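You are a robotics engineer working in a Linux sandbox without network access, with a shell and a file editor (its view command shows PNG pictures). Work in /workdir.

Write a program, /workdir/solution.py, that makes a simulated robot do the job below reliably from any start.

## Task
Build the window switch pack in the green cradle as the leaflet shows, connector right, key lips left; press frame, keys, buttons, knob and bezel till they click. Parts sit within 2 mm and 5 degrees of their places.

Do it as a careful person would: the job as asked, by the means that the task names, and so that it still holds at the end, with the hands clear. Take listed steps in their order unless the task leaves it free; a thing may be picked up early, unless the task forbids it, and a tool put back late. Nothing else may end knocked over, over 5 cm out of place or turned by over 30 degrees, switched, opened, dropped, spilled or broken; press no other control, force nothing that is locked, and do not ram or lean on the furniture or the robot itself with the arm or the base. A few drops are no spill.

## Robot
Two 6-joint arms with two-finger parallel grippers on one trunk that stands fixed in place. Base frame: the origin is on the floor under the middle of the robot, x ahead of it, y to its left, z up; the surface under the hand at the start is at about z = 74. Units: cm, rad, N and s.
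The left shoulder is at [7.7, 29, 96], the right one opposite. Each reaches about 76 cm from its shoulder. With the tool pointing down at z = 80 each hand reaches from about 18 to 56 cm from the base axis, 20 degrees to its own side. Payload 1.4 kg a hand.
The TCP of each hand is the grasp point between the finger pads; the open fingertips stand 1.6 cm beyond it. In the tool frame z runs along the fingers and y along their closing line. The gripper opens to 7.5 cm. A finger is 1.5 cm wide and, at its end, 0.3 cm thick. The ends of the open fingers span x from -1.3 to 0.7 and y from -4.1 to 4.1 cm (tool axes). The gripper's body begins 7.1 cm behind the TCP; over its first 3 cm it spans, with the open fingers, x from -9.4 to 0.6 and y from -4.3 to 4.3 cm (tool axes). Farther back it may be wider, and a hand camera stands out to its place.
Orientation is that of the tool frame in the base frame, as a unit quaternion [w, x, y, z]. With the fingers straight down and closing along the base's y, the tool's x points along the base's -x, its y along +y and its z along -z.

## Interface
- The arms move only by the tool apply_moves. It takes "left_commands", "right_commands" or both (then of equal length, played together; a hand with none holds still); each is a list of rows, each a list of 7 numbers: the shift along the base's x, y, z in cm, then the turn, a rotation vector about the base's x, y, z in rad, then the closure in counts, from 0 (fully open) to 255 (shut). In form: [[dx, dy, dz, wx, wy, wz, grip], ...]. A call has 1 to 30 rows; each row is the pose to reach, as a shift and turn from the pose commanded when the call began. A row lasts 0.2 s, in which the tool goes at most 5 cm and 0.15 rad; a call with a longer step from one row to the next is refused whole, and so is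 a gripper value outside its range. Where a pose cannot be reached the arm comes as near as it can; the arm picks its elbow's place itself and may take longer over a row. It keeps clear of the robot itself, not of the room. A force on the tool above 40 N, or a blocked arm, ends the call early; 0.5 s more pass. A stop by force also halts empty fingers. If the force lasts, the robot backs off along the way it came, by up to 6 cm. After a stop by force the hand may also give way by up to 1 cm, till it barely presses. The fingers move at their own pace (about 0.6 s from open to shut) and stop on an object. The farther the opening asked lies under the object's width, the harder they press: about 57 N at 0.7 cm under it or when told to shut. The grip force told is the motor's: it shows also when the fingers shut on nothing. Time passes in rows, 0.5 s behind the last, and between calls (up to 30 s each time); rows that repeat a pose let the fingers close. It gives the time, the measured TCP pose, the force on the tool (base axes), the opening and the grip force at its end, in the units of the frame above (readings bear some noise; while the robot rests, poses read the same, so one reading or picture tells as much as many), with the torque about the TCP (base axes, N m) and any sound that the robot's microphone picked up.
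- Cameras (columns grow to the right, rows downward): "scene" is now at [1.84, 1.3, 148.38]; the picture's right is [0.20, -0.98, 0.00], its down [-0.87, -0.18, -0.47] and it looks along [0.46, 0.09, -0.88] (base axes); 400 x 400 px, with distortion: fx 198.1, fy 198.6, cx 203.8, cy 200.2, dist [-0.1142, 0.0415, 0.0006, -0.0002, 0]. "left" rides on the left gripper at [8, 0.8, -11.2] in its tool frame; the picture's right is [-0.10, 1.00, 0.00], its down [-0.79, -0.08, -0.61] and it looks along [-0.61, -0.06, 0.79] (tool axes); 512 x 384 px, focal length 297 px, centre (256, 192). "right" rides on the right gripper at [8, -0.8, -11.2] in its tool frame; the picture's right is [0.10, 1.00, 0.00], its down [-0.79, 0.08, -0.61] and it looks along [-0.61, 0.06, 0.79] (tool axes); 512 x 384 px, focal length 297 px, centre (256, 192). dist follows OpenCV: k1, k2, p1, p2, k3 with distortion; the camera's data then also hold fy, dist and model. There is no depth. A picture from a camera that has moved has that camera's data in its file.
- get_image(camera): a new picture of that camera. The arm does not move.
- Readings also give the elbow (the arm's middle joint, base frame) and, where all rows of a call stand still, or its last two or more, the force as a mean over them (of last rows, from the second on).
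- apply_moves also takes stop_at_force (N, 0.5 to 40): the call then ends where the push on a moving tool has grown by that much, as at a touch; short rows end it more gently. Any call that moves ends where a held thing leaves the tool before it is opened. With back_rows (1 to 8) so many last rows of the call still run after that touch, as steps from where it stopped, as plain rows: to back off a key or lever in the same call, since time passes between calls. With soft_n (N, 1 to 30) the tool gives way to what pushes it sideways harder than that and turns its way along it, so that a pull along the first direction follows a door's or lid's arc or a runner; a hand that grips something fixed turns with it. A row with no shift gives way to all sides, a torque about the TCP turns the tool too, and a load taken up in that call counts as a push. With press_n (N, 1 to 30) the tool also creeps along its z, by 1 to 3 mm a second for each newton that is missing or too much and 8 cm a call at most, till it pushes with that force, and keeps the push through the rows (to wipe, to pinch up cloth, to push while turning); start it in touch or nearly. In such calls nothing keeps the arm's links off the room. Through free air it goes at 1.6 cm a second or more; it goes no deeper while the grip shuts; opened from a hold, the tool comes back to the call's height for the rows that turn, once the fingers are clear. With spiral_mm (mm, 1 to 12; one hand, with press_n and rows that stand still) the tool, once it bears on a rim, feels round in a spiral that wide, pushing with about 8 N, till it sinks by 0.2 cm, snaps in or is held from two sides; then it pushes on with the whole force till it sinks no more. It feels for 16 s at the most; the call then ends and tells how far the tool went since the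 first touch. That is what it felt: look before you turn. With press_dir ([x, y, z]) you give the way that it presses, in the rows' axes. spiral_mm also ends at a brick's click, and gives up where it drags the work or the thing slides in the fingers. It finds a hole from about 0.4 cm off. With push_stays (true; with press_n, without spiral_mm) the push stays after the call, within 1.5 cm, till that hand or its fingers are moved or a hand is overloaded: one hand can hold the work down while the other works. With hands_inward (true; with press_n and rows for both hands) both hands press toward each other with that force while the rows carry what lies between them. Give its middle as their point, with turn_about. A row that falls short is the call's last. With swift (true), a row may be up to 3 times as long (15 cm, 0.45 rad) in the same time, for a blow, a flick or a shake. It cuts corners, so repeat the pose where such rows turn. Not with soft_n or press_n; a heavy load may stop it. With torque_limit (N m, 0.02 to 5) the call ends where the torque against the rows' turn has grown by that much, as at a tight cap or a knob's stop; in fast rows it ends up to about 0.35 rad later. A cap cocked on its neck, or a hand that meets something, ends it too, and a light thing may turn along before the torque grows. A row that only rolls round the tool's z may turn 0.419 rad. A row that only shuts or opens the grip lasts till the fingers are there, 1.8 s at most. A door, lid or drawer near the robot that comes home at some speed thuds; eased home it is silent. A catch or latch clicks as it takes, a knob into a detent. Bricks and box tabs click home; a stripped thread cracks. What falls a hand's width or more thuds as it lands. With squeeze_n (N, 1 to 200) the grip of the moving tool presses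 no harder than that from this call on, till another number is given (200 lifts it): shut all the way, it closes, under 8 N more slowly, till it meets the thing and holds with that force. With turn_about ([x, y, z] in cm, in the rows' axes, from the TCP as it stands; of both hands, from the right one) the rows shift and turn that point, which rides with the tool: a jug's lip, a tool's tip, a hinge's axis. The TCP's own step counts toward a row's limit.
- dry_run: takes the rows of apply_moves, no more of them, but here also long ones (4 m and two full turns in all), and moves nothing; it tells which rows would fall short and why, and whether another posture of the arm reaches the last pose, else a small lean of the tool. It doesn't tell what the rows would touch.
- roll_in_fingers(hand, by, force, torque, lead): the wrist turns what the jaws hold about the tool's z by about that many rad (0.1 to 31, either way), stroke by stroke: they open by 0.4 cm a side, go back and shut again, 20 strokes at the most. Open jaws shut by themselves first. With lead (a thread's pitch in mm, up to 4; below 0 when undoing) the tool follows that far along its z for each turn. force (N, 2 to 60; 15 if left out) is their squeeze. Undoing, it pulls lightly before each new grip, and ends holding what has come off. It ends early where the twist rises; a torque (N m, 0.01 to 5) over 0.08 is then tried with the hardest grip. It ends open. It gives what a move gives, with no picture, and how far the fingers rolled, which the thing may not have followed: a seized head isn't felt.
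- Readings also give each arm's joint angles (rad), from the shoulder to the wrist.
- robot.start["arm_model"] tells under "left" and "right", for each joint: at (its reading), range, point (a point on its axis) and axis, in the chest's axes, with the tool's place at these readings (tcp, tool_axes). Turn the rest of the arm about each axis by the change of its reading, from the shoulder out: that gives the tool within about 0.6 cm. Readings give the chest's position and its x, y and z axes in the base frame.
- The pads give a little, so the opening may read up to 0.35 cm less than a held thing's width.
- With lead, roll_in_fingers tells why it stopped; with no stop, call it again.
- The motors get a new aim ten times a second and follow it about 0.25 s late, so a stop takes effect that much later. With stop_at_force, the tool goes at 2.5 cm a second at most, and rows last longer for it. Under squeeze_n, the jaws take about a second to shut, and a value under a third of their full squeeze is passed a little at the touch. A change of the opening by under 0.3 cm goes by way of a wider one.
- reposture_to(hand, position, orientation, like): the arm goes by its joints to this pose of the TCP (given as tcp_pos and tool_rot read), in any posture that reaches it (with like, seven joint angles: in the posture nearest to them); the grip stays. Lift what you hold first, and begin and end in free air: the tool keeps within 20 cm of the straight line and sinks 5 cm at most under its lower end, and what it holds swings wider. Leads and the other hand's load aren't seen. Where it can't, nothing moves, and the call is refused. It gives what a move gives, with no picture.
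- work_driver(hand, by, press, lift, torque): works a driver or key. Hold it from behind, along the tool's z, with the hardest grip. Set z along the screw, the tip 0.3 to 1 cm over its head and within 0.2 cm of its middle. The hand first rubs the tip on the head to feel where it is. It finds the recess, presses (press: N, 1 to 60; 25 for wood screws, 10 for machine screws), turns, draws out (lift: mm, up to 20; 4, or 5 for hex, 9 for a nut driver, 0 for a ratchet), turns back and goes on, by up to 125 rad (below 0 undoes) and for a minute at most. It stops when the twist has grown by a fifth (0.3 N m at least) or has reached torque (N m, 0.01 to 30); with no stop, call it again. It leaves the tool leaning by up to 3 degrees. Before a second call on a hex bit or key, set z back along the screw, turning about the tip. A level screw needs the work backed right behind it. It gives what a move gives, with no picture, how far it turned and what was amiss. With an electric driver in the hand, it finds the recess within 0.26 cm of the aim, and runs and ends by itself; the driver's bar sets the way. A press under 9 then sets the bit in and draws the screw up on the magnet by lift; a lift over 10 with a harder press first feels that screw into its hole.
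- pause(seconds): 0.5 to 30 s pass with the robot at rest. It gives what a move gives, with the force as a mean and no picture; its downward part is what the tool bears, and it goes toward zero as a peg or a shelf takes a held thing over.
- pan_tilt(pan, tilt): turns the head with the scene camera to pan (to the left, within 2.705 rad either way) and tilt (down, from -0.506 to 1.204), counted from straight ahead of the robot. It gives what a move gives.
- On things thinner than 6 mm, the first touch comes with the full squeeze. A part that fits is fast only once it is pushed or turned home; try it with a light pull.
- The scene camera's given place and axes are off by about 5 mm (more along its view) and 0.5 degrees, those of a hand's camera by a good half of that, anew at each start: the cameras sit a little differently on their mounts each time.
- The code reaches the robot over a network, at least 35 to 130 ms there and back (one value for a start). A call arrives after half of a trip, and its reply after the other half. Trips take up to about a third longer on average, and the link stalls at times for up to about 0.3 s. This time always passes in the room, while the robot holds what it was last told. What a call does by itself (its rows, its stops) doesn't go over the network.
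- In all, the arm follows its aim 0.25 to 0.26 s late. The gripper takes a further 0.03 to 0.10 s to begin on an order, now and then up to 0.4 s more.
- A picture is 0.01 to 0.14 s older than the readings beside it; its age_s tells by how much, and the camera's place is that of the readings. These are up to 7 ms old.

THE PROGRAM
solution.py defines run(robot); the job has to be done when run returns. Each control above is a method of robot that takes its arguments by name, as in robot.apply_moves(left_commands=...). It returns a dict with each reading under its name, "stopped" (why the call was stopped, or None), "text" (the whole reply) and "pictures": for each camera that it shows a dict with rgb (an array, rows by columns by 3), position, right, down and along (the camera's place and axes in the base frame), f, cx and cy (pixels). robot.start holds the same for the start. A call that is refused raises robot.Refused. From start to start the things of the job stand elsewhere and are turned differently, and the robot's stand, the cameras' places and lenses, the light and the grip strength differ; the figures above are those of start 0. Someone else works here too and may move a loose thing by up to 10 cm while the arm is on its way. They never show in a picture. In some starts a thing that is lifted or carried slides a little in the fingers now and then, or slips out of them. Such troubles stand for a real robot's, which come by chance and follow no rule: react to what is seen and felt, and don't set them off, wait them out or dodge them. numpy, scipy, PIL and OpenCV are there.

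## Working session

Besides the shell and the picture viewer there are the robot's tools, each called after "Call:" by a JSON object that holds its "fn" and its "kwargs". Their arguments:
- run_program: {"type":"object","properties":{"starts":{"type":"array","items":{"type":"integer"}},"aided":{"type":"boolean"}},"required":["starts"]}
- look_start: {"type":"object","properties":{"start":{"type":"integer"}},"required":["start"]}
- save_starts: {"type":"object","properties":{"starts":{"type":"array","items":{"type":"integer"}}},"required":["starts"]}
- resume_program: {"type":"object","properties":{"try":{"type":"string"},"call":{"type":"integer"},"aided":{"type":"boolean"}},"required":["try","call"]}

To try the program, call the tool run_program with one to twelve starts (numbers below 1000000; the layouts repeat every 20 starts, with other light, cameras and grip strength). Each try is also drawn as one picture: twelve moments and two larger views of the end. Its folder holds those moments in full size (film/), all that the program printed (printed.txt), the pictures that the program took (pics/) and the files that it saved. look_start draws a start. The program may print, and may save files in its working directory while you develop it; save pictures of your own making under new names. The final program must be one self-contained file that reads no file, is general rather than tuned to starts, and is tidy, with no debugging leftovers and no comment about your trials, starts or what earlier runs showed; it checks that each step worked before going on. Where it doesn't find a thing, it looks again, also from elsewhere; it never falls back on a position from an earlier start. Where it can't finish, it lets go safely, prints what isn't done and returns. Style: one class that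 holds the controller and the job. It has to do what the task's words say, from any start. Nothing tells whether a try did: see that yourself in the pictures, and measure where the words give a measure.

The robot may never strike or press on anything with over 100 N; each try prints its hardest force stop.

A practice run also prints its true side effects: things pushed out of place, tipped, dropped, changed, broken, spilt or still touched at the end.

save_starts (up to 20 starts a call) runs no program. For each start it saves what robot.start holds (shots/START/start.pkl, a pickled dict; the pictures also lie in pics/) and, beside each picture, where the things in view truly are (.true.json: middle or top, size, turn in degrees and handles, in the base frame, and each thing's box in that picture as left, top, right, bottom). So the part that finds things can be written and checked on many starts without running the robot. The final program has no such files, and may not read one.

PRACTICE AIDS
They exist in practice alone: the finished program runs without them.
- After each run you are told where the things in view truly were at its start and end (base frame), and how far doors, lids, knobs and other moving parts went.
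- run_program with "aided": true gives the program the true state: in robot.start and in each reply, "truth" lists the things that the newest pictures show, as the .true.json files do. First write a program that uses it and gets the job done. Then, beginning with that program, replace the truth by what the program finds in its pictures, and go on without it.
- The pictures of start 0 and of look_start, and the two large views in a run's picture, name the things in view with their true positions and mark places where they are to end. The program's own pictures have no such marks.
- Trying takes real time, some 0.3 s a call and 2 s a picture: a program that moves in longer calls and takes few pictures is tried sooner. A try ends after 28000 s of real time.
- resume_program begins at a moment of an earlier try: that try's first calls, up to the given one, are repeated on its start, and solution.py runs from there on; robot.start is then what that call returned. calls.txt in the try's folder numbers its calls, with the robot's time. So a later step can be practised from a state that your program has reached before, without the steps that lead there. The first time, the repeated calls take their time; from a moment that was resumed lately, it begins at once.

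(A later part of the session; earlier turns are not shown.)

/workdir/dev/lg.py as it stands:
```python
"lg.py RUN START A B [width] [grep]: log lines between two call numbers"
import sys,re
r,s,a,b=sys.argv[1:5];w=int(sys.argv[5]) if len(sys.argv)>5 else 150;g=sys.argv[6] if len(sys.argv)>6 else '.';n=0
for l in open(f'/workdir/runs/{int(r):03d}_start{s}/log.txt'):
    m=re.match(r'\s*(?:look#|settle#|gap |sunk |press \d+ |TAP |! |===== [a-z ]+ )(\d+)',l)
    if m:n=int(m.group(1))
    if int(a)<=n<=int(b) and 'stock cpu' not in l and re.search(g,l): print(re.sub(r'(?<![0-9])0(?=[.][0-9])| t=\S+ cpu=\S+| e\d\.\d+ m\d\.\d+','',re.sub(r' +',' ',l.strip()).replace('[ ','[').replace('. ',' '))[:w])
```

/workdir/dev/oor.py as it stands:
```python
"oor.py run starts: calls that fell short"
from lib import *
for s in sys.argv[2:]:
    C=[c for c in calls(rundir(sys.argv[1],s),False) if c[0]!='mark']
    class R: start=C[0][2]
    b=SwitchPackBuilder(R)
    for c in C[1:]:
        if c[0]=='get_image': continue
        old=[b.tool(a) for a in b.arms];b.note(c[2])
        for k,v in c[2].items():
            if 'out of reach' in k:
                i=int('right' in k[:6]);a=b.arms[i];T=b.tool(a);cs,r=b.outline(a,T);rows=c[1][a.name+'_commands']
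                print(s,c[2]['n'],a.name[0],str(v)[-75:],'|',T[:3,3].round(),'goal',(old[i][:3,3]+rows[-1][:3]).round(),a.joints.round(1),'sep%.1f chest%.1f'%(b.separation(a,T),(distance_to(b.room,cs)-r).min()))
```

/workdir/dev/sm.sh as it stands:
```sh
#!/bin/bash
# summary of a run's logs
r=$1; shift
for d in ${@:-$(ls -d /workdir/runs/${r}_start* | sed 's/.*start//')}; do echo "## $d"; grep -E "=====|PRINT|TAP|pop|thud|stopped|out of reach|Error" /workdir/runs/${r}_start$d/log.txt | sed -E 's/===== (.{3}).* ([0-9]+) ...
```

Call:
{"fn": "run_program", "kwargs": {"starts": [2,3,5,6,7,10,12,15,16,17,18,19], "aided": true}}

```text
start 2: the program ran to its end; ended at 1308 s after 709 calls; force stops 0; side effects: none; picture: runs/023_start2/film.png
truly, at the start (base frame, cm): dark grey housing middle [47.3, 36.5, 74.9], turned -57.0 degrees; green circuit board middle [38.3, 32.9, 75.4], turned -46.0 degrees; silicone key pad middle [31.5, 27.4, 75.5], turned -44.0 degrees; orange pusher middle [62.0, 24.9, 75.0], turned -109.0 degrees; orange pusher middle [50.0, -9.8, 75.0], turned -106.0 degrees; orange pusher middle [37.7, 18.3, 75.0], turned -86.0 degrees; orange pusher middle [47.8, 2.6, 75.0], turned -30.0 degrees; white guide frame middle [23.8, 19.1, 75.3], turned -35.0 degrees; silver window key middle [53.8, 1.5, 74.9], turned 57.0 degrees; silver window key middle [67.1, 8.3, 74.9], turned -42.0 degrees; black window key middle [58.4, 3.3, 74.9], turned -49.0 degrees; black window key middle [64.3, -1.3, 74.9], turned -29.0 degrees; red push button middle [58.9, 21.7, 74.7], turned -109.0 degrees; blue push button middle [35.3, 16.3, 74.7], turned 158.0 degrees; green push button middle [43.6, 19.9, 74.7], turned 177.0 degrees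; black mirror knob middle [38.1, 6.9, 75.0], turned 44.0 degrees
truly, at the end (base frame, cm): dark grey housing middle [53.8, 18.2, 75.7], turned -45.0 degrees; white guide frame middle [53.3, 18.7, 76.7], turned -45.0 degrees; silver window key middle [52.6, 21.2, 77.5], turned -46.0 degrees; silver window key middle [50.9, 19.5, 77.5], turned -44.0 degrees; black window key middle [55.6, 18.2, 77.5], turned -45.0 degrees; black window key middle [53.9, 16.5, 77.5], turned -45.0 degrees; red push button middle [48.4, 22.0, 77.5], turned 135.0 degrees; blue push button middle [58.3, 15.5, 77.5], turned 45.0 degrees; green push button middle [56.6, 13.8, 77.5], turned 135.0 degrees; black mirror knob middle [50.1, 23.7, 77.7], turned 23.0 degrees; grey trim bezel middle [53.3, 18.7, 76.8], turned 135.0 degrees; grey tray middle [17.2, 49.0, 75.1], turned -45.0 degrees; door middle [22.8, -72.3, 99.9], turned to 0.0 degrees (shut 0.0, open 100.0)
truly, parts that move: door turns from 0 (shut) to 100 (open) degrees: 0 at the start, 0 to 0 on the way, 0 at the end
17 10 0

start 3: the program ran to its end; ended at 1473 s after 892 calls; force stops 0; side effects: none; picture: runs/023_start3/film.png
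truly, at the start (base frame, cm): dark grey housing middle [37.3, 32.9, 74.9], turned -42.0 degrees; green circuit board middle [29.5, 28.3, 75.2], turned -45.0 degrees; silicone key pad middle [25.8, 19.8, 75.5], turned -43.0 degrees; orange pusher middle [41.4, 45.5, 75.0], turned -30.0 degrees; orange pusher middle [34.6, 15.6, 75.0], turned -57.0 degrees; orange pusher middle [50.9, 17.4, 75.0], turned 76.0 degrees; orange pusher middle [44.9, -10.6, 75.0], turned -147.0 degrees; white guide frame middle [34.3, -0.9, 74.7], turned 115.0 degrees; silver window key middle [54.9, -2.5, 74.9], turned -64.0 degrees; silver window key middle [48.4, -3.2, 74.9], turned -60.0 degrees; black window key middle [52.5, 2.0, 74.9], turned -90.0 degrees; black window key middle [55.3, -9.9, 74.9], turned -174.0 degrees; red push button middle [52.4, 13.7, 74.7], turned -38.0 degrees; green push button middle [58.7, -4.2, 74.7], turned 150.0 degrees; black mirror knob middle [44.8, -19.0, 75.0], turned 99.0 degrees; grey trim bezel middle [62.1, 7.5, 74.7], turned -49.0 degrees
truly, at the end (base frame, cm): dark grey housing middle [46.9, 11.1, 75.7], turned -45.0 degrees; white guide frame middle [46.4, 11.6, 76.7], turned -45.0 degrees; silver window key middle [43.9, 12.4, 77.5], turned -46.0 degrees; silver window key middle [45.6, 14.1, 77.5], turned -47.0 degrees; black window key middle [48.6, 11.1, 77.5], turned -45.0 degrees; black window key middle [46.9, 9.4, 77.5], turned -45.0 degrees; blue push button middle [51.3, 8.4, 77.5], turned -46.0 degrees; green push button middle [49.6, 6.7, 77.5], turned 45.0 degrees; black mirror knob middle [43.1, 16.6, 77.7], turned 53.0 degrees; grey trim bezel middle [50.3, 25.4, 74.9], turned 170.0 degrees; grey tray middle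 [10.1, 41.9, 75.1], turned -45.0 degrees
16 10 1

start 5: the program ran to its end; ended at 1058 s after 579 calls; force stops 0; side effects: none; picture: runs/023_start5/film.png
truly, at the start (base frame, cm): dark grey housing middle [58.4, -10.4, 74.9], turned -93.0 degrees; green circuit board middle [49.4, -8.9, 75.4], turned -89.0 degrees; silicone key pad middle [41.0, -7.9, 75.5], turned -92.0 degrees; orange pusher middle [35.0, -31.5, 75.0], turned 131.0 degrees; orange pusher middle [39.6, -48.3, 75.0], turned 170.0 degrees; orange pusher middle [31.6, -42.1, 75.0], turned -176.0 degrees; orange pusher middle [32.6, -18.4, 75.0], turned -22.0 degrees; white guide frame middle [33.7, -8.0, 75.7], turned -84.0 degrees; silver window key middle [50.5, -42.9, 74.9], turned 47.0 degrees; black window key middle [37.7, -52.3, 74.9], turned 149.0 degrees; red push button middle [28.4, -19.4, 74.7], turned -6.0 degrees; blue push button middle [31.8, -29.8, 74.7], turned 95.0 degrees; black mirror knob middle [36.2, -25.0, 75.0], turned -32.0 degrees; grey trim bezel middle [60.3, -35.8, 74.7], turned -85.0 degrees; grey tray middle [46.8, 17.5, 75.1], turned -90.0 degrees; orange grease pot middle [39.8, 68.3, 75.7], turned -90.0 degrees
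truly, at the end (base frame, cm): dark grey housing middle [51.0, -30.2, 75.7], turned -90.0 degrees; white guide frame middle [51.0, -29.5, 76.7], turned -90.0 degrees; silver window key middle [52.2, -27.3, 77.5], turned -89.0 degrees; silver window key middle [49.8, -27.3, 77.5], turned -89.0 degrees; black window key middle [49.8, -31.5, 77.5], turned -90.0 degrees; black window key middle [52.2, -31.5, 77.5], turned -91.0 degrees; red push button middle [49.8, -23.7, 77.5], turned -90.0 degrees; blue push button middle [52.2, -35.3, 77.5], turned -90.0 degrees; green push button middle [49.8, -35.3, 77.5], turned 90.0 degrees; black mirror knob middle [52.2, -23.7, 77.7], turned -121.0 degrees; grey trim bezel middle [51.0, -29.5, 76.8], turned 90.0 degrees; grey tray middle [46.8, 17.5, 75.1], turned -90.0 degrees
17 10 0

start 6: the program ran to its end; ended at 1204 s after 738 calls; force stops 0; side effects: none; picture: runs/023_start6/film.png
truly, at the start (base frame, cm): dark grey housing middle [47.1, 27.9, 74.9], turned -62.0 degrees; green circuit board middle [32.7, 26.9, 75.4], turned -61.0 degrees; silicone key pad middle [26.0, 22.3, 75.5], turned -46.0 degrees; orange pusher middle [56.0, -8.6, 75.0], turned -147.0 degrees; orange pusher middle [47.3, -8.9, 75.0], turned 93.0 degrees; orange pusher middle [33.0, 3.0, 75.0], turned 29.0 degrees; orange pusher middle [50.2, -10.8, 75.0], turned -85.0 degrees; white guide frame middle [44.0, 5.2, 75.6], turned 120.0 degrees; silver window key middle [57.6, 2.5, 74.9], turned -21.0 degrees; silver window key middle [59.2, 11.2, 74.9], turned -66.0 degrees; black window key middle [50.9, -5.1, 74.9], turned -52.0 degrees; black window key middle [39.9, -4.0, 74.9], turned -62.0 degrees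; red push button middle [60.7, -2.3, 74.7], turned -6.0 degrees; blue push button middle [30.2, 0.9, 74.7], turned -85.0 degrees; green push button middle [30.4, 8.0, 74.7], turned 156.0 degrees; black mirror knob middle [54.8, -16.1, 75.0], turned -32.0 degrees
truly, at the end (base frame, cm): dark grey housing middle [46.8, 11.2, 75.7], turned -45.0 degrees; white guide frame middle [46.3, 11.7, 76.7], turned -45.0 degrees; silver window key middle [43.8, 12.4, 77.5], turned -45.0 degrees; silver window key middle [45.5, 14.1, 77.5], turned -45.0 degrees; black window key middle [46.8, 9.4, 77.5], turned -45.0 degrees; black window key middle [48.5, 11.1, 77.5], turned -45.0 degrees; red push button middle [41.3, 14.9, 77.5], turned -135.0 degrees; blue push button middle [51.2, 8.4, 77.5], turned -135.0 degrees; green push button middle [49.5, 6.7, 77.5], turned 45.0 degrees; black mirror knob middle [43.0, 16.6, 77.7], turned -75.0 degrees; grey trim bezel middle [46.3, 11.7, 76.8], turned -45.0 degrees; grey tray middle [10.1, 41.9, 75.1], turned -45.0 degrees
17 10 0

start 7: the program ran to its end; ended at 1322 s after 726 calls; force stops 0; side effects: none; picture: runs/023_start7/film.png
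truly, at the start (base frame, cm): dark grey housing middle [64.5, 9.3, 74.9], turned 86.0 degrees; green circuit board middle [56.0, 11.3, 75.4], turned -90.0 degrees; silicone key pad middle [49.2, 10.9, 75.5], turned -96.0 degrees; orange pusher middle [43.5, -24.6, 75.0], turned 47.0 degrees; orange pusher middle [45.0, 1.0, 75.0], turned 149.0 degrees; orange pusher middle [55.1, 20.6, 75.0], turned -96.0 degrees; white guide frame middle [37.7, 10.5, 75.7], turned -93.0 degrees; silver window key middle [59.9, -24.8, 74.9], turned -108.0 degrees; silver window key middle [57.7, -30.7, 74.9], turned -131.0 degrees; black window key middle [49.2, -24.0, 74.9], turned -97.0 degrees; red push button middle [67.6, -6.5, 74.7], turned -76.0 degrees; blue push button middle [36.4, 0.7, 74.7], turned -82.0 degrees; green push button middle [31.5, 13.0, 74.7], turned -40.0 degrees; black mirror knob middle [36.8, -22.5, 75.0], turned -77.0 degrees; grey trim bezel middle [65.8, -19.6, 74.7], turned 90.0 degrees; grey tray middle [51.8, 37.5, 75.1], turned -90.0 degrees
truly, at the end (base frame, cm): dark grey housing middle [56.0, -10.2, 75.7], turned -90.0 degrees; white guide frame middle [56.0, -9.5, 76.7], turned -90.0 degrees; silver window key middle [54.8, -7.2, 77.5], turned -90.0 degrees; silver window key middle [57.2, -7.2, 77.5], turned -89.0 degrees; black window key middle [57.2, -11.4, 77.5], turned -90.0 degrees; black window key middle [54.8, -11.4, 77.5], turned -89.0 degrees; red push button middle [54.8, -3.7, 77.5], turned 180.0 degrees; blue push button middle [57.2, -15.3, 77.5], turned -180.0 degrees; green push button middle [54.8, -15.3, 77.5], turned 180.0 degrees; black mirror knob middle [57.2, -3.7, 77.7], turned -156.0 degrees; grey trim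 bezel middle [56.0, -9.5, 76.8], turned -90.0 degrees; grey tray middle [51.8, 37.5, 75.1], turned -90.0 degrees
17 10 0

start 10: the program ran to its end; ended at 77 s after 34 calls; force stops 0; side effects: none; picture: runs/023_start10/film.png
truly, at the start (base frame, cm): dark grey housing middle [56.0, -13.1, 74.9], turned -89.0 degrees; green circuit board middle [46.9, -14.5, 75.4], turned -98.0 degrees; silicone key pad middle [37.3, -12.5, 75.5], turned -89.0 degrees; orange pusher middle [36.5, -45.3, 75.0], turned -75.0 degrees; orange pusher middle [29.3, -63.0, 75.0], turned 19.0 degrees; orange pusher middle [31.2, -34.7, 75.0], turned 123.0 degrees; orange pusher middle [25.0, -54.1, 75.0], turned 151.0 degrees; white guide frame middle [30.5, -13.3, 75.7], turned -88.0 degrees; silver window key middle [45.1, -45.7, 74.9], turned -95.0 degrees; silver window key middle [48.2, -53.7, 74.9], turned -91.0 degrees; black window key middle [44.2, -53.6, 74.9], turned -77.0 degrees; black window key middle [28.1, -45.2, 74.9], turned -109.0 degrees; red push button middle [30.1, -27.1, 74.7], turned -120.0 degrees; green push button middle [40.1, -33.5, 74.7], turned -158.0 degrees; black mirror knob middle [40.7, -45.7, 75.0], turned -11.0 degrees; grey trim bezel middle [56.8, -45.5, 74.7], turned -90.0 degrees
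truly, at the end (base frame, cm): dark grey housing middle [56.0, -13.1, 74.9], turned -89.0 degrees; green circuit board middle [46.9, -14.5, 75.4], turned -98.0 degrees; silicone key pad middle [37.3, -12.5, 75.5], turned -89.0 degrees; orange pusher middle [36.5, -45.3, 75.0], turned -75.0 degrees; orange pusher middle [31.2, -34.7, 75.0], turned 123.0 degrees; white guide frame middle [30.5, -13.3, 75.7], turned -88.0 degrees; silver window key middle [45.1, -45.7, 74.9], turned -95.0 degrees; silver window key middle [48.2, -53.7, 74.9], turned -91.0 degrees; black window key middle [44.2, -53.6, 74.9], turned -77.0 degrees; black window key middle [28.1, -45.2, 74.9], turned -109.0 degrees; red push button middle [30.1, -27.1, 74.7], turned -120.0 degrees; blue push button middle [54.8, -24.9, 74.7], turned 134.0 degrees; green push button middle [40.1, -33.5, 74.7], turned -158.0 degrees; black mirror knob middle [40.7, -45.7, 75.0], turned -11.0 degrees; grey trim bezel middle [56.8, -45.5, 74.7], turned -90.0 degrees; grey tray middle [41.8, 12.5, 75.1], turned -90.0 degrees
0 0 0

start 12: the program ran to its end; ended at 1172 s after 624 calls; force stops 0; side effects: none; picture: runs/023_start12/film.png
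truly, at the start (base frame, cm): dark grey housing middle [44.5, 27.2, 74.9], turned -36.0 degrees; green circuit board middle [35.0, 23.9, 75.4], turned -51.0 degrees; silicone key pad middle [30.5, 14.1, 75.3], turned -43.0 degrees; orange pusher middle [46.3, -13.4, 75.0], turned 119.0 degrees; orange pusher middle [58.6, -13.9, 75.0], turned 15.0 degrees; orange pusher middle [32.9, -3.1, 75.0], turned -72.0 degrees; orange pusher middle [40.4, -3.8, 75.0], turned 142.0 degrees; white guide frame middle [21.9, 11.1, 75.7], turned -55.0 degrees; silver window key middle [55.3, -1.7, 74.9], turned -66.0 degrees; silver window key middle [66.5, -13.1, 74.9], turned -55.0 degrees; black window key middle [60.4, 1.2, 74.9], turned -170.0 degrees; black window key middle [56.3, -21.3, 74.9], turned 45.0 degrees; red push button middle [41.7, 15.3, 74.7], turned 87.0 degrees; blue push button middle [44.1, 17.9, 74.7], turned -50.0 degrees; green push button middle [54.0, -13.1, 74.7], turned 83.0 degrees; black mirror knob middle [47.6, -7.6, 75.0], turned -108.0 degrees
truly, at the end (base frame, cm): dark grey housing middle [50.4, 7.6, 75.7], turned -45.0 degrees; white guide frame middle [49.9, 8.1, 76.7], turned -45.0 degrees; silver window key middle [49.1, 10.5, 77.5], turned -45.0 degrees; silver window key middle [47.4, 8.8, 77.5], turned -45.0 degrees; black window key middle [50.4, 5.8, 77.5], turned -45.0 degrees; black window key middle [52.1, 7.5, 77.5], turned -45.0 degrees; red push button middle [44.9, 11.3, 77.5], turned 46.0 degrees; blue push button middle [54.8, 4.8, 77.5], turned -135.0 degrees; green push button middle [53.1, 3.1, 77.5], turned -45.0 degrees; black mirror knob middle [46.6, 13.0, 77.7], turned -156.0 degrees; grey trim bezel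 middle [49.9, 8.1, 76.8], turned 135.0 degrees; grey tray middle [13.7, 38.4, 75.1], turned -45.0 degrees; leaflet middle [65.4, 30.0, 87.3], turned -43.0 degrees
17 10 0

start 15: the program ran to its end; ended at 2182 s after 1073 calls; force stops 0; side effects: none; picture: runs/023_start15/film.png
truly, at the start (base frame, cm): dark grey housing middle [43.5, 38.8, 74.9], turned 118.0 degrees; green circuit board middle [38.7, 25.1, 75.4], turned -41.0 degrees; silicone key pad middle [31.6, 22.7, 75.2], turned -43.0 degrees; orange pusher middle [36.3, 2.6, 75.0], turned 149.0 degrees; orange pusher middle [56.3, 22.1, 75.0], turned -43.0 degrees; orange pusher middle [47.2, 9.6, 75.0], turned 75.0 degrees; white guide frame middle [26.8, 16.1, 75.7], turned -42.0 degrees; silver window key middle [64.4, -1.8, 74.9], turned -22.0 degrees; silver window key middle [64.4, -9.1, 74.9], turned 74.0 degrees; black window key middle [56.9, -0.4, 74.9], turned 119.0 degrees; black window key middle [58.8, -7.5, 74.9], turned -37.0 degrees; red push button middle [43.8, -0.8, 74.7], turned -130.0 degrees; blue push button middle [60.4, 25.0, 74.7], turned -110.0 degrees; green push button middle [46.8, -12.9, 74.7], turned -67.0 degrees; black mirror knob middle [47.2, -5.4, 75.0], turned 167.0 degrees; grey trim bezel middle [71.0, 3.3, 74.7], turned -44.0 degrees
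truly, at the end (base frame, cm): dark grey housing middle [51.8, 2.1, 75.6], turned -35.0 degrees; white guide frame middle [51.4, 2.6, 76.6], turned -35.0 degrees; silver window key middle [49.0, 3.1, 77.8], turned -35.0 degrees; silver window key middle [50.4, 5.0, 77.3], turned -35.0 degrees; black window key middle [52.5, 0.7, 77.6], turned -35.0 degrees; black window key middle [53.8, 2.6, 77.1], turned -35.0 degrees; red push button middle [46.1, 5.1, 77.8], turned 145.0 degrees; blue push button middle [60.4, 25.0, 74.7], turned -110.0 degrees; green push button middle [55.6, -1.5, 77.4], turned -125.0 degrees; black mirror knob middle [47.5, 7.1, 77.6], turned 123.0 degrees; grey trim bezel middle [71.0, 3.3, 74.7], turned -44.0 degrees; grey tray middle [17.2, 41.9, 75.1], turned -45.0 degrees
14 8 0

start 16: the program ran to its end; ended at 1186 s after 745 calls; force stops 0; side effects: none; picture: runs/023_start16/film.png
truly, at the start (base frame, cm): dark grey housing middle [39.4, 31.5, 74.9], turned -49.0 degrees; green circuit board middle [31.1, 30.0, 75.2], turned -45.0 degrees; silicone key pad middle [27.5, 21.6, 75.5], turned -39.0 degrees; orange pusher middle [59.6, -8.9, 75.0], turned 104.0 degrees; orange pusher middle [29.6, 4.1, 75.0], turned -130.0 degrees; orange pusher middle [37.2, 17.8, 75.0], turned 15.0 degrees; white guide frame middle [20.7, 16.5, 75.7], turned -49.0 degrees; silver window key middle [56.4, 1.3, 74.9], turned -18.0 degrees; silver window key middle [64.7, 3.6, 74.9], turned -53.0 degrees; black window key middle [50.9, -6.6, 74.9], turned -59.0 degrees; black window key middle [60.3, -2.4, 74.9], turned -30.0 degrees; red push button middle [34.0, 12.7, 74.7], turned -140.0 degrees; blue push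 button middle [46.4, -5.5, 74.7], turned 14.0 degrees; green push button middle [55.1, -3.3, 74.7], turned -173.0 degrees; black mirror knob middle [39.9, -4.0, 75.0], turned 74.0 degrees; grey trim bezel middle [60.2, 14.3, 74.7], turned -42.0 degrees
truly, at the end (base frame, cm): dark grey housing middle [46.8, 11.2, 75.7], turned -45.0 degrees; white guide frame middle [46.3, 11.7, 76.7], turned -45.0 degrees; silver window key middle [45.5, 14.1, 77.5], turned -46.0 degrees; silver window key middle [43.8, 12.4, 77.5], turned -45.0 degrees; black window key middle [48.5, 11.1, 77.5], turned -45.0 degrees; black window key middle [46.8, 9.4, 77.5], turned -44.0 degrees; red push button middle [41.3, 14.9, 77.5], turned 135.0 degrees; blue push button middle [51.2, 8.4, 77.5], turned -45.0 degrees; green push button middle [49.5, 6.7, 77.5], turned 45.0 degrees; black mirror knob middle [43.0, 16.6, 77.7], turned 36.0 degrees; grey trim bezel middle [46.3, 11.7, 76.8], turned 135.0 degrees; grey tray middle [10.1, 41.9, 75.1], turned -45.0 degrees; leaflet middle [62.6, 35.2, 87.3], turned -51.0 degrees
17 10 0

start 17: the program ran to its end; ended at 1260 s after 697 calls; force stops 0; side effects: none; picture: runs/023_start17/film.png
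truly, at the start (base frame, cm): dark grey housing middle [42.5, 31.2, 74.9], turned -50.0 degrees; green circuit board middle [35.2, 22.2, 75.4], turned -50.0 degrees; silicone key pad middle [30.4, 14.3, 75.3], turned -44.0 degrees; orange pusher middle [36.3, -5.5, 75.0], turned -118.0 degrees; orange pusher middle [53.3, 22.0, 75.0], turned -81.0 degrees; orange pusher middle [56.0, -9.0, 75.0], turned -168.0 degrees; orange pusher middle [31.4, 2.5, 75.0], turned 32.0 degrees; white guide frame middle [23.8, 10.0, 75.7], turned -43.0 degrees; silver window key middle [65.6, 0.7, 74.9], turned 69.0 degrees; silver window key middle [66.1, -9.1, 74.9], turned 118.0 degrees; black window key middle [47.9, -10.1, 74.9], turned 179.0 degrees; black window key middle [59.6, -13.1, 74.9], turned -102.0 degrees; red push button middle [39.0, -1.6, 74.7], turned -121.0 degrees; blue push button middle [39.6, -7.5, 74.7], turned 130.0 degrees; green push button middle [48.1, 21.0, 74.7], turned 69.0 degrees; black mirror knob middle [45.9, -15.6, 75.0], turned -7.0 degrees
truly, at the end (base frame, cm): dark grey housing middle [50.3, 7.6, 75.7], turned -45.0 degrees; white guide frame middle [49.8, 8.1, 76.7], turned -45.0 degrees; silver window key middle [47.4, 8.9, 77.5], turned -45.0 degrees; silver window key middle [49.1, 10.6, 77.5], turned -45.0 degrees; black window key middle [52.1, 7.6, 77.5], turned -45.0 degrees; black window key middle [50.4, 5.9, 77.5], turned -45.0 degrees; red push button middle [44.9, 11.4, 77.5], turned 136.0 degrees; blue push button middle [54.8, 4.9, 77.5], turned 45.0 degrees; green push button middle [53.1, 3.2, 77.5], turned -45.0 degrees; black mirror knob middle [46.6, 13.1, 77.7], turned -51.0 degrees; grey trim bezel middle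 [49.8, 8.1, 76.8], turned 135.0 degrees; grey tray middle [13.7, 38.4, 75.1], turned -45.0 degrees; leaflet middle [65.5, 30.9, 87.3], turned -48.0 degrees
17 10 0

start 18: the program ran to its end; ended at 1110 s after 668 calls; force stops 0; side effects: none; picture: runs/023_start18/film.png
truly, at the start (base frame, cm): dark grey housing middle [41.8, 32.4, 74.9], turned -53.0 degrees; green circuit board middle [32.2, 25.7, 75.4], turned -40.0 degrees; silicone key pad middle [27.5, 18.2, 75.3], turned -44.0 degrees; orange pusher middle [41.3, -7.8, 75.0], turned -62.0 degrees; orange pusher middle [51.4, 25.3, 75.0], turned -126.0 degrees; white guide frame middle [25.0, 10.9, 75.6], turned -45.0 degrees; silver window key middle [54.4, 2.2, 74.9], turned -24.0 degrees; silver window key middle [67.7, 4.0, 74.9], turned -46.0 degrees; black window key middle [51.8, -2.1, 74.9], turned -69.0 degrees; black window key middle [56.4, -7.8, 74.9], turned -29.0 degrees; red push button middle [61.3, -12.5, 74.7], turned -1.0 degrees; blue push button middle [47.5, 2.0, 74.7], turned 173.0 degrees; green push button middle [33.6, -7.9, 74.7], turned -57.0 degrees; black mirror knob middle [48.4, -7.8, 75.0], turned 163.0 degrees; grey trim bezel middle [58.1, 14.8, 74.7], turned -29.0 degrees; door middle [15.7, -79.3, 99.9], turned to 0.0 degrees (shut 0.0, open 100.0)
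truly, at the end (base frame, cm): dark grey housing middle [46.8, 11.1, 75.7], turned -45.0 degrees; white guide frame middle [46.3, 11.6, 76.7], turned -45.0 degrees; silver window key middle [45.6, 14.0, 77.5], turned -46.0 degrees; silver window key middle [43.9, 12.3, 77.5], turned -45.0 degrees; black window key middle [48.5, 11.1, 77.5], turned -44.0 degrees; black window key middle [46.9, 9.4, 77.5], turned -45.0 degrees; red push button middle [41.3, 14.8, 77.5], turned -45.0 degrees; blue push button middle [51.3, 8.4, 77.5], turned 135.0 degrees; green push button middle [49.6, 6.7, 77.5], turned -134.0 degrees; black mirror knob middle [43.0, 16.5, 77.7], turned 62.0 degrees; grey trim bezel middle [46.3, 11.6, 76.8], turned 135.0 degrees; grey tray middle [10.1, 41.9, 75.1], turned -45.0 degrees; leaflet middle [67.3, 33.6, 87.3], turned -46.0 degrees
truly, parts that move: door turns from 0 (shut) to 100 (open) degrees: 0 at the start, 0 to 0 on the way, 0 at the end
17 10 0

start 19: the program ran to its end; ended at 357 s after 173 calls; force stops 0; side effects: none; picture: runs/023_start19/film.png
truly, at the start (base frame, cm): dark grey housing middle [44.7, 30.5, 74.9], turned -45.0 degrees; green circuit board middle [34.5, 30.3, 74.1], turned -46.0 degrees; silicone key pad middle [24.6, 20.9, 75.5], turned -43.0 degrees; orange pusher middle [53.0, 18.5, 75.0], turned 51.0 degrees; orange pusher middle [47.6, -3.3, 75.0], turned 118.0 degrees; orange pusher middle [43.4, 21.5, 75.0], turned 108.0 degrees; orange pusher middle [53.7, -2.5, 75.0], turned -153.0 degrees; white guide frame middle [26.3, 6.2, 75.3], turned -47.0 degrees; silver window key middle [58.6, 3.7, 74.9], turned -38.0 degrees; silver window key middle [56.4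, 7.3, 74.9], turned -45.0 degrees; black window key middle [52.4, 1.4, 74.9], turned -171.0 degrees; black window key middle [56.8, -5.8, 74.9], turned -94.0 degrees; red push button middle [63.2, 0.1, 74.7], turned 34.0 degrees; green push button middle [46.4, -8.4, 74.7], turned -18.0 degrees; black mirror knob middle [34.2, 14.0, 75.0], turned 40.0 degrees; grey trim bezel middle [64.4, 8.4, 74.7], turned 137.0 degrees
truly, at the end (base frame, cm): dark grey housing middle [46.8, 11.2, 75.7], turned -45.0 degrees; green circuit board middle [34.4, 30.1, 74.1], turned -44.0 degrees; silicone key pad middle [24.6, 20.9, 75.5], turned -43.0 degrees; orange pusher middle [53.0, 18.5, 75.0], turned 51.0 degrees; orange pusher middle [47.6, -3.3, 75.0], turned 118.0 degrees; orange pusher middle [43.4, 21.5, 75.0], turned 108.0 degrees; orange pusher middle [53.7, -2.5, 75.0], turned -153.0 degrees; white guide frame middle [26.3, 6.2, 75.3], turned -47.0 degrees; silver window key middle [58.6, 3.7, 74.9], turned -38.0 degrees; silver window key middle [56.4, 7.3, 74.9], turned -45.0 degrees; black window key middle [52.4, 1.4, 74.9], turned -171.0 degrees; black window key middle [56.8, -5.8, 74.9], turned -94.0 degrees; red push button middle [63.2, 0.1, 74.7], turned 34.0 degrees; blue push button middle [32.7, -2.1, 74.7], turned 108.0 degrees; green push button middle [46.4, -8.4, 74.7], turned -18.0 degrees; black mirror knob middle [34.2, 14.0, 75.0], turned 40.0 degrees
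1 0 0
```

```bash
cd /workdir/dev; ./sm.sh 023
```

```text
## 10
 ! 21 apply_moves {'left hand out of reach, approached as far as the a ! Looking again: the left arm stopped short: out of reach.  ! 23 apply_moves {'left hand out of reach, approached as far as the a ! Looking again: the left arm stopped short: out of reach.  ! 25 apply_moves {'left hand out of reach, approached as far as the a ! Looking again: the left arm stopped short: out of reach.  ! 27 apply_moves {'left hand out of reach, approached as far as the a ! Looking again: the left arm stopped short: out of reach. ! Giving up: the cradle was not found. Not done: housing, board, pad,   ! 30 apply_moves {'left hand out of reach, approached as far as the a  ! 32 apply_moves {'left hand out of reach, approached as far as the a  ! 34 apply_moves {'left hand out of reach, approached as far as the a 
## 12
hou22 boa50 pad79 fra103 pus141 pus185 pus211 pus236 sil277 sil299 bla340 bla392 red433 kno456 gre482 blu524 bez546 ! The switch pack is built. 
## 15
hou22 ! housing has slid in the fingers. boa78 ! no board is to be seen. pad178 fra208 pus257 pus296 pus331 pus397 sil450 sil496 TAP496 bla550 bla599 red653 kno679 gre730  ! 755 apply_moves {'heard': 'snap', 'stops so far': 1, 'stopped': 'st ! right arm stopped short: stopped in row 10 (right hand): the arm was 7x ! no green button is to be seen. ! Giving up: the green button could not be built in. Not done: green b 
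## 16
hou22 boa64 pad123 fra158 pus211 pus243 pus299 pus338 sil376 sil398 ! silver key has slid in the fingers. bla452 bla491 red511 kno553 gre605 blu648 bez685 ! The switch pack is built. 
## 17
hou22 boa52 pad89 fra118 pus165 pus189 pus217 pus242 sil283 sil324 bla373 bla420 red464 kno499 gre550 blu578 bez614 ! The switch pack is built. 
## 18
hou22 boa63 pad105 fra158 pus192 pus219 pus247 pus276 sil317 sil341 bla379 bla419 red442 kno488 gre539 blu563 bez609 ! The switch pack is built. 
## 19
hou22 boa57 8x ! fingers have not caught the board. ! Giving up: the board could not be built in. Not done: board, pad, fr 
## 2
hou23 boa55 ! no board is to be seen. pad156 fra181 pus233 pus256 pus284 pus336 sil386 sil442 bla485 bla505 red532 kno557 gre587 blu614 bez661 ! The switch pack is built. 
## 3
hou22 boa51 pad98 fra130 pus183 pus212 pus255 pus287 sil342 sil385 bla407 bla428  ! 440 apply_moves {'stopped': 'stopped in row 11 (right hand): the he ! right arm stopped short: stopped in row 11 (right hand): the held th  ! 529 apply_moves {'heard': 'pop'} TAP532 red541 kno610 gre684 blu739 TAP808 bez815 6x ! bezel has slipped.  ! 864 apply_moves {'the left forearm leant on something, up to 13 N': ! left arm stopped short: stopped in row 13 (left hand): the arm was b ! fingers have not caught the bezel. ! Giving up: the bezel could not be built in. Not done: bezel. 
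## 5
hou21 boa75 pad105 fra130 pus163 pus188 pus214 pus244 sil278 sil314 bla352 bla379 red404 kno436 gre462 blu496 bez531 ! The switch pack is built. 
## 6
hou22 boa66 pad105 fra135 pus186 pus243 pus280 pus311 sil367 sil412 bla438 bla472 red502 kno545 gre580 blu615 bez670 ! The switch pack is built. 
## 7
hou23 boa69 4x ! fingers have not caught the board. pad161 fra189 pus219 pus264 pus292 pus333 sil377 sil418 bla446 bla472 red520 kno575 gre599 blu639 bez668 ! The switch pack is built. 
```

```bash
cd /workdir/dev && python3 oor.py 23 10; python3 lg.py 23 10 0 25 130 'view|look|!' | tail -12; echo; python3 lg.py 23 19 57 90 150;  echo; python3 lg.py 23 7 69 135 130 'plan|look|gap|PRINT'
```

```text
10 21 l ow 2 (row 2: the arm would meet the other arm; short by 1.0 cm and 0.0 rad) | [ 37. -18.  82.] goal [ 40. -10.  83.] [1.2 1.  1.2 0.4 2.3 0.8] sep1.0 chest4.9
10 23 l ow 2 (row 2: the arm would meet the other arm; short by 0.9 cm and 0.0 rad) | [ 37. -18.  82.] goal [ 25.  31. 101.] [1.2 1.  1.2 0.4 2.3 0.8] sep1.0 chest4.8
10 25 l ow 1 (row 1: the arm would meet the other arm; short by 0.4 cm and 0.0 rad) | [ 37. -17.  82.] goal [ 25.  31. 101.] [1.2 1.  1.2 0.4 2.3 0.8] sep1.0 chest4.7
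10 27 l ow 2 (row 2: the arm would meet the other arm; short by 0.7 cm and 0.0 rad) | [ 37. -17.  82.] goal [ 25.  31. 101.] [1.2 1.  1.2 0.5 2.3 0.8] sep0.9 chest4.6
10 30 l  1 (row 1: the arm would meet the other arm; short by 0.9 cm and 0.017 rad) | [ 37. -17.  83.] goal [ 25.  31. 101.] [1.2 1.  1.2 0.5 2.3 0.8] sep0.7 chest4.5
10 32 l  1 (row 1: the arm would meet the other arm; short by 1.0 cm and 0.017 rad) | [ 37. -17.  83.] goal [ 25.  31. 101.] [1.2 1.  1.1 0.5 2.3 0.8] sep0.5 chest4.6
10 34 l ow 1 (row 1: the arm would meet the other arm; short by 0.6 cm and 0.0 rad) | [ 37. -17.  83.] goal [ 25.  31. 101.] [1.2 1.  1.1 0.5 2.3 0.8] sep0.5 chest4.5
look#11 r[-.2 -.4 -.1 .2 -0 -0 ] *cra.96
view [0 0.] right
look#13 r[.1 .2 .4 -.2 -.2 -.1] *cra.96
view [0 0.] left
look#15 l[.2 -.2 -.1 -.1 -.1 0 ] *cra.94
view [0 0.] left
look#17 l[-.2 .2 -.7 -.1 -.1 0 ] *cra.96
view [0 0.] left
look#19 l[.1 -.1 .8 .2 .1 0 ] *cra.97
! 21 apply_moves {'left hand out of reach, approached as far as the arm can': 'row 2 (row 2: the arm would meet the other arm; sho
! 23 apply_moves {'left hand out of reach, approached as far as the arm can': 'row 2 (row 2: the arm would meet the other arm; sho
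! 25 apply_moves {'left hand out of reach, approached as far as the arm can': 'row 1 (row 1: the arm would meet the other arm; sho

look#57 l[0 .1 -.4 .1 .1 -0 ] r[-1.3 -.2 .4 -.1 .1 -0 ] *cra.93 res.55 *hou.83
seat [.1 -.3 .1 -0 .1 .1] .83 ([46.8, 11.2, 75.7], -45.0, 0, [74.8, 76.6])
===== board 57 116.3
plan board@[-21.5 4.8 0 ]-2/0 s.79x187 ('left', 0, 2.1, False)
look#60 l[-0 0 .1 -.1 -.1 .1] *boa.93 res.04
- lost rest@[-17 -4.5 -0 ]91/1 s.04x121
+ new pad@[-22 -8.7 1.3]2/0 s.80x144
+ new rails@[-20.8 -3.9 -0 ]180/0 s.84x157
settle#61 [.9 .7 .3] 1 [.3 -.1 .7] .4
settle#63 [-.2 -0 .4] .7
PRINT Trying again: the fingers have not caught the board.
plan board@[-21.6 4.9 0 ]-2/0 s.93x204 ('left', 0, 7.0, False)
look#72 l[.2 0 -.1 .1 .1 .1] *boa.93
settle#73 [-.5 -.1 -.7] .3
settle#74 [-.9 -0 .7] 3 [-.4 .1 .6] 1.4
PRINT Trying again: the fingers have not caught the board.
plan board@[-21.6 4.8 0 ]-2/0 s.93x205 ('left', -15, 7.7, True)
look#87 l[.9 .5 -.3 -0 0 -.1] *boa.77
plan board@[-21.6 4.9 .2]178/0 s.77x124 ('left', -5, 5.0, True)
look#89 l[.6 .2 -.8 .1 -0 -0 ] *boa.82
plan board@[-21.6 4.9 .2]-1/0 s.82x107 ('left', 25, 5.9, False)

look#69 l[-.7 -.7 -.4 -0 .1 0 ] r[.3 0 .3 .3 0 -0 ] *cra.90 *hou.83
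plan board@[-20.8 -0 1.3]0/0 s.79x85 ('left', 45, 12.3, True)
look#73 l[-.4 -.5 .1 .1 -0 -.1] *boa.79
PRINT Trying again: the fingers have not caught the board.
plan board@[-20.8 0 1.3]-0/0 s.79x193 ('right', 45, 12.8, True)
look#82 r[-.4 .1 -.6 0 0 -0 ] *boa.77
gap 88 4.28 4.4 [-.5 0 3.7 -0 -.4 0 ]
look#89 r[1.8 -.6 -2.4 .3 0 .1] fra.50 *boa.57 held[-2.2 -.1 .6 1 .5 -.2]
look#93 r[-.2 .3 0 -.1 .2 -0 ] *boa.74 held[.9 -.3 2.4 1 1.5 .1]
look#98 r[.2 .3 .2 -.1 .2 0 ] *boa.95
plan board@[24.2 -18.4 0 ]-164/0 s.95x195 ('right', -5, 3.8, False)
look#101 r[-1 .1 .2 0 -.1 -.1] *boa.83
PRINT Trying again: the fingers have not caught the board.
plan board@[24.3 -18.4 0 ]-163/0 s.83x187 ('right', 0, 4.8, False)
look#110 r[-.6 .2 .2 0 -.1 -.1] *boa.81
PRINT Trying again: the fingers have not caught the board.
plan board@[24.3 -18.2 0 ]-164/0 s.81x187 ('right', 25, 5.2, False)
look#120 r[0 .2 .1 .1 0 -0 ] *boa.98
PRINT Trying again: the fingers have not caught the board.
plan board@[24.2 -18.1 0 ]-164/0 s.98x181 ('right', -15, 5.5, False)
look#130 r[-0 .1 -0 -0 -.1 -0 ] *boa.88
gap 134 4.25 4.4 [0 0 .8 0 .1 0 ]
look#135 r[-.1 -.2 -.1 0 -0 -0 ] *boa.87 held[-.9 -0 .1 -.1 -0 -0 ]
```

```bash
cd /workdir/dev && python3 lg.py 23 15 730 770 330; echo; python3 lg.py 23 3 428 545 200 | grep -v settle
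```

```text
===== green button 730 1304.0
plan green button@[12.7 -22 -0 ]67/0 s.00x0 ('right', 45, 2.1, False)
look#732 r[-.2 -.9 -0 .3 .1 -.1] *gre1.00 sil.50 bla.60
settle#733 [1 .2 -.2] .6
settle#734 [-.1 .4 1.1] .4
gap 736 1.3 1.4 [-0 -.3 .1 .1 -0 0 ]
look#737 r[-.5 -.9 .2 .3 .2 -.2] *gre.75 sil.57 bla.60 held[-.1 -.9 .7 1.9 .1 -.1]
look#743 l[.6 -.8 -1 -.2 -.1 0 ] r[-.3 0 .1 .1 .2 -0 ] *cra.91 *gre.91 *fra.91 held[-0 -.3 .5 -.1 0 .1]
settle#744 [-.6 .7 -.1] 1 [.4 .3 .7] .6
look#747 l[.8 -.8 -1 -.2 -.2 .1] r[.4 -.7 .6 .2 .2 .1] *cra.89 *gre.88 *fra.90 held[-0 -0 -.2 -0 -0 0 ]
settle#747 [-.2 -.6 -.4] 1.1
sunk 748 [.6 .7 7 -.4 -.4 -.4]
press 1 750 [.3 2 .7]
press 5 752 [-0 .5 .6]
press 10 754 [-.8 1.6 -.5]
! 755 apply_moves {'heard': 'snap', 'stops so far': 1, 'stopped': 'stopped in row 10 (right hand): the arm was blocked; the commanded pose is now the measured one'}
PRINT Trying again: the right arm stopped short: stopped in row 10 (right hand): the arm was blocked; the commanded pose is now the measured one.
! 756 pause {'stops so far': 1}
! 757 apply_moves {'stops so far': 1}
! 758 apply_moves {'stops so far': 1}
! 759 reposture_to {'stops so far': 1}
! 760 apply_moves {'stops so far': 1}
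look#761 r[.4 -.8 .2 .1 .2 .1] cra.08 rac.18 hou.16 *gre.78 rai.12 fra.16 sil.00 sil.00 held[-.1 -.3 -.1 0 -0 -0 ]
! 762 apply_moves {'stops so far': 1}
! 763 apply_moves {'stops so far': 1}
! 764 apply_moves {'stops so far': 1}
! 765 apply_moves {'stops so far': 1}
look#766 r[.8 -.5 -.7 -.2 -.7 .3] cra.11 rac.52 hou.13 *gre.21 fra.03 sil.03 sil.01 kno.06
- lost green button@[11.4 -8.2 0 ]15/0 s.21x32
! 768 apply_moves {'stops so far': 1}
view [13 -8.] right
look#769 r[.5 1.2 -0 -.1 0 0 ] cra.60 hou.04 fra.10 sil.01 sil.10 bla.01 bla.00
! 770 apply_moves {'stops so far': 1}

===== black key 428 727.9
plan black key@[21.5 -8.9 0 ]-126/1 s.00x0 ('right', 26, 2.2, True)
look#430 r[0 -0 -.6 -.1 -0 -0 ] *bla.01
+ new black key@[14.2 -8.6 -0 ]-88/0 s.94x55
plan black key@[14.2 -8.6 -0 ]-88/0 s.94x55 ('right', 25, 2.2, True)
look#433 r[-.3 0 -.4 .1 .4 0 ] *bla.95
gap 437 1.77 1.88 [.6 -0 -.9 -0 -.1 -0 ]
look#438 r[-0 -.4 -.1 0 .4 .2] sil.57 *bla.95 held[-1.1 0 1.6 -0 .6 .1]
! 440 apply_moves {'stopped': 'stopped in row 11 (right hand): the held thing left the tool; the commanded pose is now the measured one'}
PRINT Trying again: the right arm stopped short: stopped in row 11 (right hand): the held thing left the tool; the commanded pose is now the measured one.
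view [8 -21.] right
look#445 r[-1 .5 1.1 0 -.4 0 ]
+ new black key@[14.4 -8.4 -0 ]-90/0 s.91x56
plan black key@[14.4 -8.4 -0 ]-90/0 s.91x56 ('right', 25, 2.2, True)
look#447 r[-.7 .3 -.5 .1 .4 -0 ] *bla.88
gap 451 1.77 1.88 [-1.1 0 1.8 0 .4 0 ]
look#452 r[-.4 .4 -0 -0 .5 -0 ] *bla.97 held[-.8 -0 1.2 .4 .2 .1]
look#455 r[0 .2 -.5 -.1 .2 0 ] *bla1.00 held[-1.3 -0 .8 .1 -0 -.1]
look#460 r[.1 -.1 -.7 0 .3 .1] *bla.94
+ new rest@[-20.9 -16.3 -0 ]-180/0 s.99x140
plan black key@[-6 -17.2 0 ]-76/0 s.94x51 ('left', 20, .6, False)
look#463 l[.1 -.1 -.6 .2 .1 0 ] *bla.93
gap 472 1.82 1.88 [-1.5 0 6.6 0 -1.1 0 ]
look#473 l[.9 .4 -.8 .2 .2 -.2] *bla.94 held[1.8 -.2 1.1 -.9 .6 1 ]
look#478 l[0 0 .1 .1 -.1 -.1] r[.1 .3 .3 .1 0 0 ] *cra.93 *fra.69 *bla1.00 held[2.6 -0 -.2 .1 -.6 -.1]
look#485 l[.2 1.1 -.4 -0 0 -.2] r[.2 .4 .1 .1 0 0 ] *cra.93 *fra.72 *bla.87 held[3.1 -.1 -2.6 0 -.2 .6]
look#493 l[0 .7 -.9 -.1 -0 -.1] r[0 .4 .2 .1 -.1 -0 ] *cra.93 *fra.67 sil.60 *bla.87 held[5 -.3 -4.1 .5 -.4 .2]
look#501 l[.1 .8 -.9 -.1 -0 -.2] r[0 .4 .1 .1 -.1 -0 ] *cra.92 *fra.69 *bla.91 held[7 -.4 -5.8 .3 -0 .6]
look#509 l[.1 1.5 -1 -.1 -0 -.3] r[-0 .3 .3 .1 -.1 -0 ] *cra.92 *fra.71 *bla.88 held[10.7 -.6 -8.8 .5 .1 .9]
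look#517 l[.1 1.1 -.7 -.2 -0 -.2] r[.2 .6 .2 .1 -.1 -0 ] *cra.93 *fra.68 *bla.80 held[6.9 -.4 -5.7 .3 -.1 .9]
look#525 l[.1 .7 -.7 -.2 0 -.1] r[0 .6 .3 .1 -.1 -0 ] *cra.93 *fra.72 *bla.67 held[4.7 -0 -4.5 -0 1.1 0 ]
! 526 apply_moves {'heard': 'snap'}
sunk 526 [-3.5 1.3 3.5 -.9 3.4 -1.4]
press 1 528 [-3.8 2.1 2.7]
! 529 apply_moves {'heard': 'pop'}
look#532 l[-0 -.3 -.1 -.1 .1 -0 ] r[.1 .6 .3 0 -.1 -.1] *cra.92 *bla.76
seat [.3 -.3 -.2 .1 .7 -.4] .76 ([46.9, 9.4, 77.5], -45.0, 0, [76.6, 78.5])
TAP 532 [47.71 9.42 78.3 ] 10
look#535 l[-.1 .1 -.2 0 0 -0 ]
! 539 apply_moves {'heard': 'snap'}
press 10 540 [1.8 -.3 .6]
===== red button 541 901.6
plan red button@[2.8 5.7 -0 ]95/0 s.00x0 ('left', 25, 1.0, False)
look#543 l[0 1.2 -.6 .1 .1 -0 ] *red.96 sil.58
```

```bash
cd /workdir/dev && python3 lg.py 23 3 463 500 150 settle; python3 lg.py 23 3 739 892 260 | grep -v 'stops so far.: 1}' | grep -v settle; python3 show.py 23 3 473:bla:4+ 478:bla:4+ 493:bla:4+ 509:bla:4+
```

```text
settle#464 [.4 -2.1 -4.9] 3 [-4.7 2.8 -12 ] 1.6
settle#468 [1.6 -2.9 -2.3] 3 [-4.4 1.4 -7.8] 1.4
settle#479 [2.1 -2.7 -3.7] 4 [-1.6 .4 -4.9] 1.3
settle#485 [-2.2 2.8 -4 ] 4.5
settle#487 [-1 .3 -7.4] 4 [-1.4 .8 -8.2] 3.8
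settle#493 [-1.8 1.2 -7.2] 2.1
settle#495 [-1.1 .5 -6.3] 4 [-1.5 .3 -7.2] 3.3
===== blue button 739 1198.8
plan blue button@[-9.9 -19.6 0 ]88/1 s.00x0 ('left', 0, 1.5, False)
look#742 l[.7 .4 .2 -0 .1 0 ] *blu.77
gap 751 1.33 1.4 [-0 -.1 5.3 -2.3 0 0 ]
look#752 l[0 .5 -.6 -.2 -.1 -.1] *blu.90 held[-0 .2 .8 .9 -0 -0 ]
look#757 l[-1.9 .7 0 0 .1 -0 ] r[-2.1 .7 .8 -.1 .1 -0 ] *cra.90 *blu.96 *fra.86 held[0 -.2 .1 .5 .1 .1]
look#764 l[.4 -.2 .2 .1 0 -.3] r[-1.9 .6 .8 -.1 .1 0 ] *cra.91 *blu.98 *fra.85 held[-0 .1 .2 -.1 0 0 ]
look#771 l[.3 -.3 .2 .2 -.1 -.4] r[-2.2 .6 1 -.1 .2 0 ] *cra.92 *blu1.00 *fra.87 held[0 .2 .2 0 0 0 ]
look#777 l[.3 -.1 .2 .1 -.1 -.3] r[-2.2 .7 1.1 -.1 .1 0 ] *cra.91 *blu.98 *fra.86 held[-0 0 .1 -0 0 0 ]
look#783 l[.5 -.1 .3 .1 -.1 -.3] r[-2.1 .5 1 -.1 .1 0 ] *cra.90 *blu.95 *fra.84 held[-0 .1 .2 -0 0 0 ]
look#789 l[.4 -.3 .4 .1 -.1 -.4] r[-2 .7 1.1 -.1 .1 0 ] *cra.90 *blu.89 *fra.84 held[-0 .1 0 0 -0 -0 ]
look#795 l[.5 -.5 -0 .1 0 -.3] r[-2 .7 1 -.1 .1 0 ] *cra.91 *blu.89 *fra.84 held[-0 .1 .2 -.1 0 0 ]
sunk 796 [.9 .5 4.6 1.7 1.6 -.1]
press 1 798 [1.1 .1 .5]
press 5 800 [1 -.4 .5]
press 10 802 [1.1 -.7 .6]
press 16 804 [1.4 -.4 .1]
look#808 l[-.2 -.3 .3 0 0 -.3] r[-2.1 .6 1.2 -.2 .1 -0 ] *cra.90 *blu.84
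seat [.1 .4 1.2 .4 -.7 -.3] .84 ([51.3, 8.4, 77.6], -46.0, 0, [76.8, 78.3])
TAP 808 [51.99 8.51 78.26] 10
look#811 l[-.1 .4 -.2 .1 -.1 0 ]
! 813 apply_moves {'heard': 'snap'}
press 10 814 [.5 -1.1 .7]
===== bezel 815 1308.3
plan bezel@[14.1 8.3 -0 ]176/0 s.96x250 ('left', 45, 3.9, True)
look#817 l[-.2 .8 -.2 .5 .6 -.1] *bez.90
gap 822 1.17 1.3 [0 .4 1.5 -.5 0 -0 ]
look#823 l[.4 1 -1.8 -.1 -.1 -.1] *bez.98 hou.54 fra.07 gre.00 blu.00 held[.3 .2 1.1 .2 .9 .8]
look#826 l[.2 -.2 .2 0 -0 -.1] *bez.92 bla.03 held[.3 .5 1 .2 .8 .6]
look#831 l[-.8 -0 -.7 -.2 -0 -.1] *bez.98 sil.46 bla.47
plan bezel@[-23.7 17 -0 ]104/0 s.98x173 ('left', 25, .6, False)
look#833 l[0 .1 -.5 0 -.1 -0 ] *bez.85
gap 841 5.59 5.72 [-4.2 0 -5.5 0 1 0 ]
look#842 l[-0 0 0 0 0 -0.] *bez.74 held[-.9 0 1.2 .1 .1 -.3]
! 844 apply_moves {'the left forearm leant on something, up to 13 N': ''}
! 845 apply_moves {'the left forearm leant on something, up to 10 N': ''}
look#847 l[1.3 5.2 -.2 -.8 -.1 -.7] r[-.9 0 .1 -.1 .2 -0 ] *cra.92 *bez.28 *fra.82 held[-5.2 .3 3.8 .1 .1 -.3]
PRINT Trying again: the bezel has slipped.
! 848 pause {'the left forearm leant on something, up to 10 N': ''}
! 849 apply_moves {'the left forearm leant on something, up to 10 N': ''}
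look#850 l[-1.2 -1.2 -1.8 .3 -.3 .2] *bez.26 held[-5.2 .3 3.8 .1 .1 -.3]
PRINT Trying again: the bezel has slipped.
look#853 l[-.6 -.9 .3 -0 -.2 .1] *bez.20 hou.55 held[-5.2 .3 3.8 .1 .1 -.3]
PRINT Trying again: the bezel has slipped.
look#856 l[-.6 -.7 .5 -.2 -.2 .1] *bez.19 hou.55 held[-5.2 .3 3.8 .1 .1 -.3]
PRINT Trying again: the bezel has slipped.
! 858 apply_moves {'the left forearm leant on something, up to 6 N': ''}
look#859 l[-.8 .1 .3 -.1 -.1 .1] *bez.19 held[-5.2 .3 3.8 .1 .1 -.3]
PRINT Trying again: the bezel has slipped.
! 861 apply_moves {'the left forearm leant on something, up to 6 N': ''}
look#862 l[-.7 .4 .1 -.1 -.2 -.1] *bez.18 held[-5.2 .3 3.8 .1 .1 -.3]
PRINT Trying again: the bezel has slipped.
! 863 pause {'the left forearm leant on something, up to 4 N': ''}
! 864 apply_moves {'the left forearm leant on something, up to 13 N': '', 'stops so far': 1, 'stopped': 'stopped in row 13 (left hand): the arm was blocked (forearm on something outside); the commanded pose is now the measured one'}
PRINT Trying again: the left arm stopped short: stopped in row 13 (left hand): the arm was blocked (forearm on something outside); the commanded pose is now the measured one.
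look#868 l[-.6 -1.1 1 .1 -.3 .2] *bez.32 held[-5.2 .3 3.8 .1 .1 -.3]
look#873 l[-.2 -.6 1.3 .2 -0 -0 ] *bez.69 bla.54
plan bezel@[-5.9 10.7 0 ]30/1 s.69x205 ('left', 21, .6, False)
look#875 l[-.2 -.8 1 .2 -.2 0 ] *bez.66 bla.52
PRINT Trying again: the fingers have not caught the bezel.
PRINT Giving up: the bezel could not be built in Not done: bezel.
```

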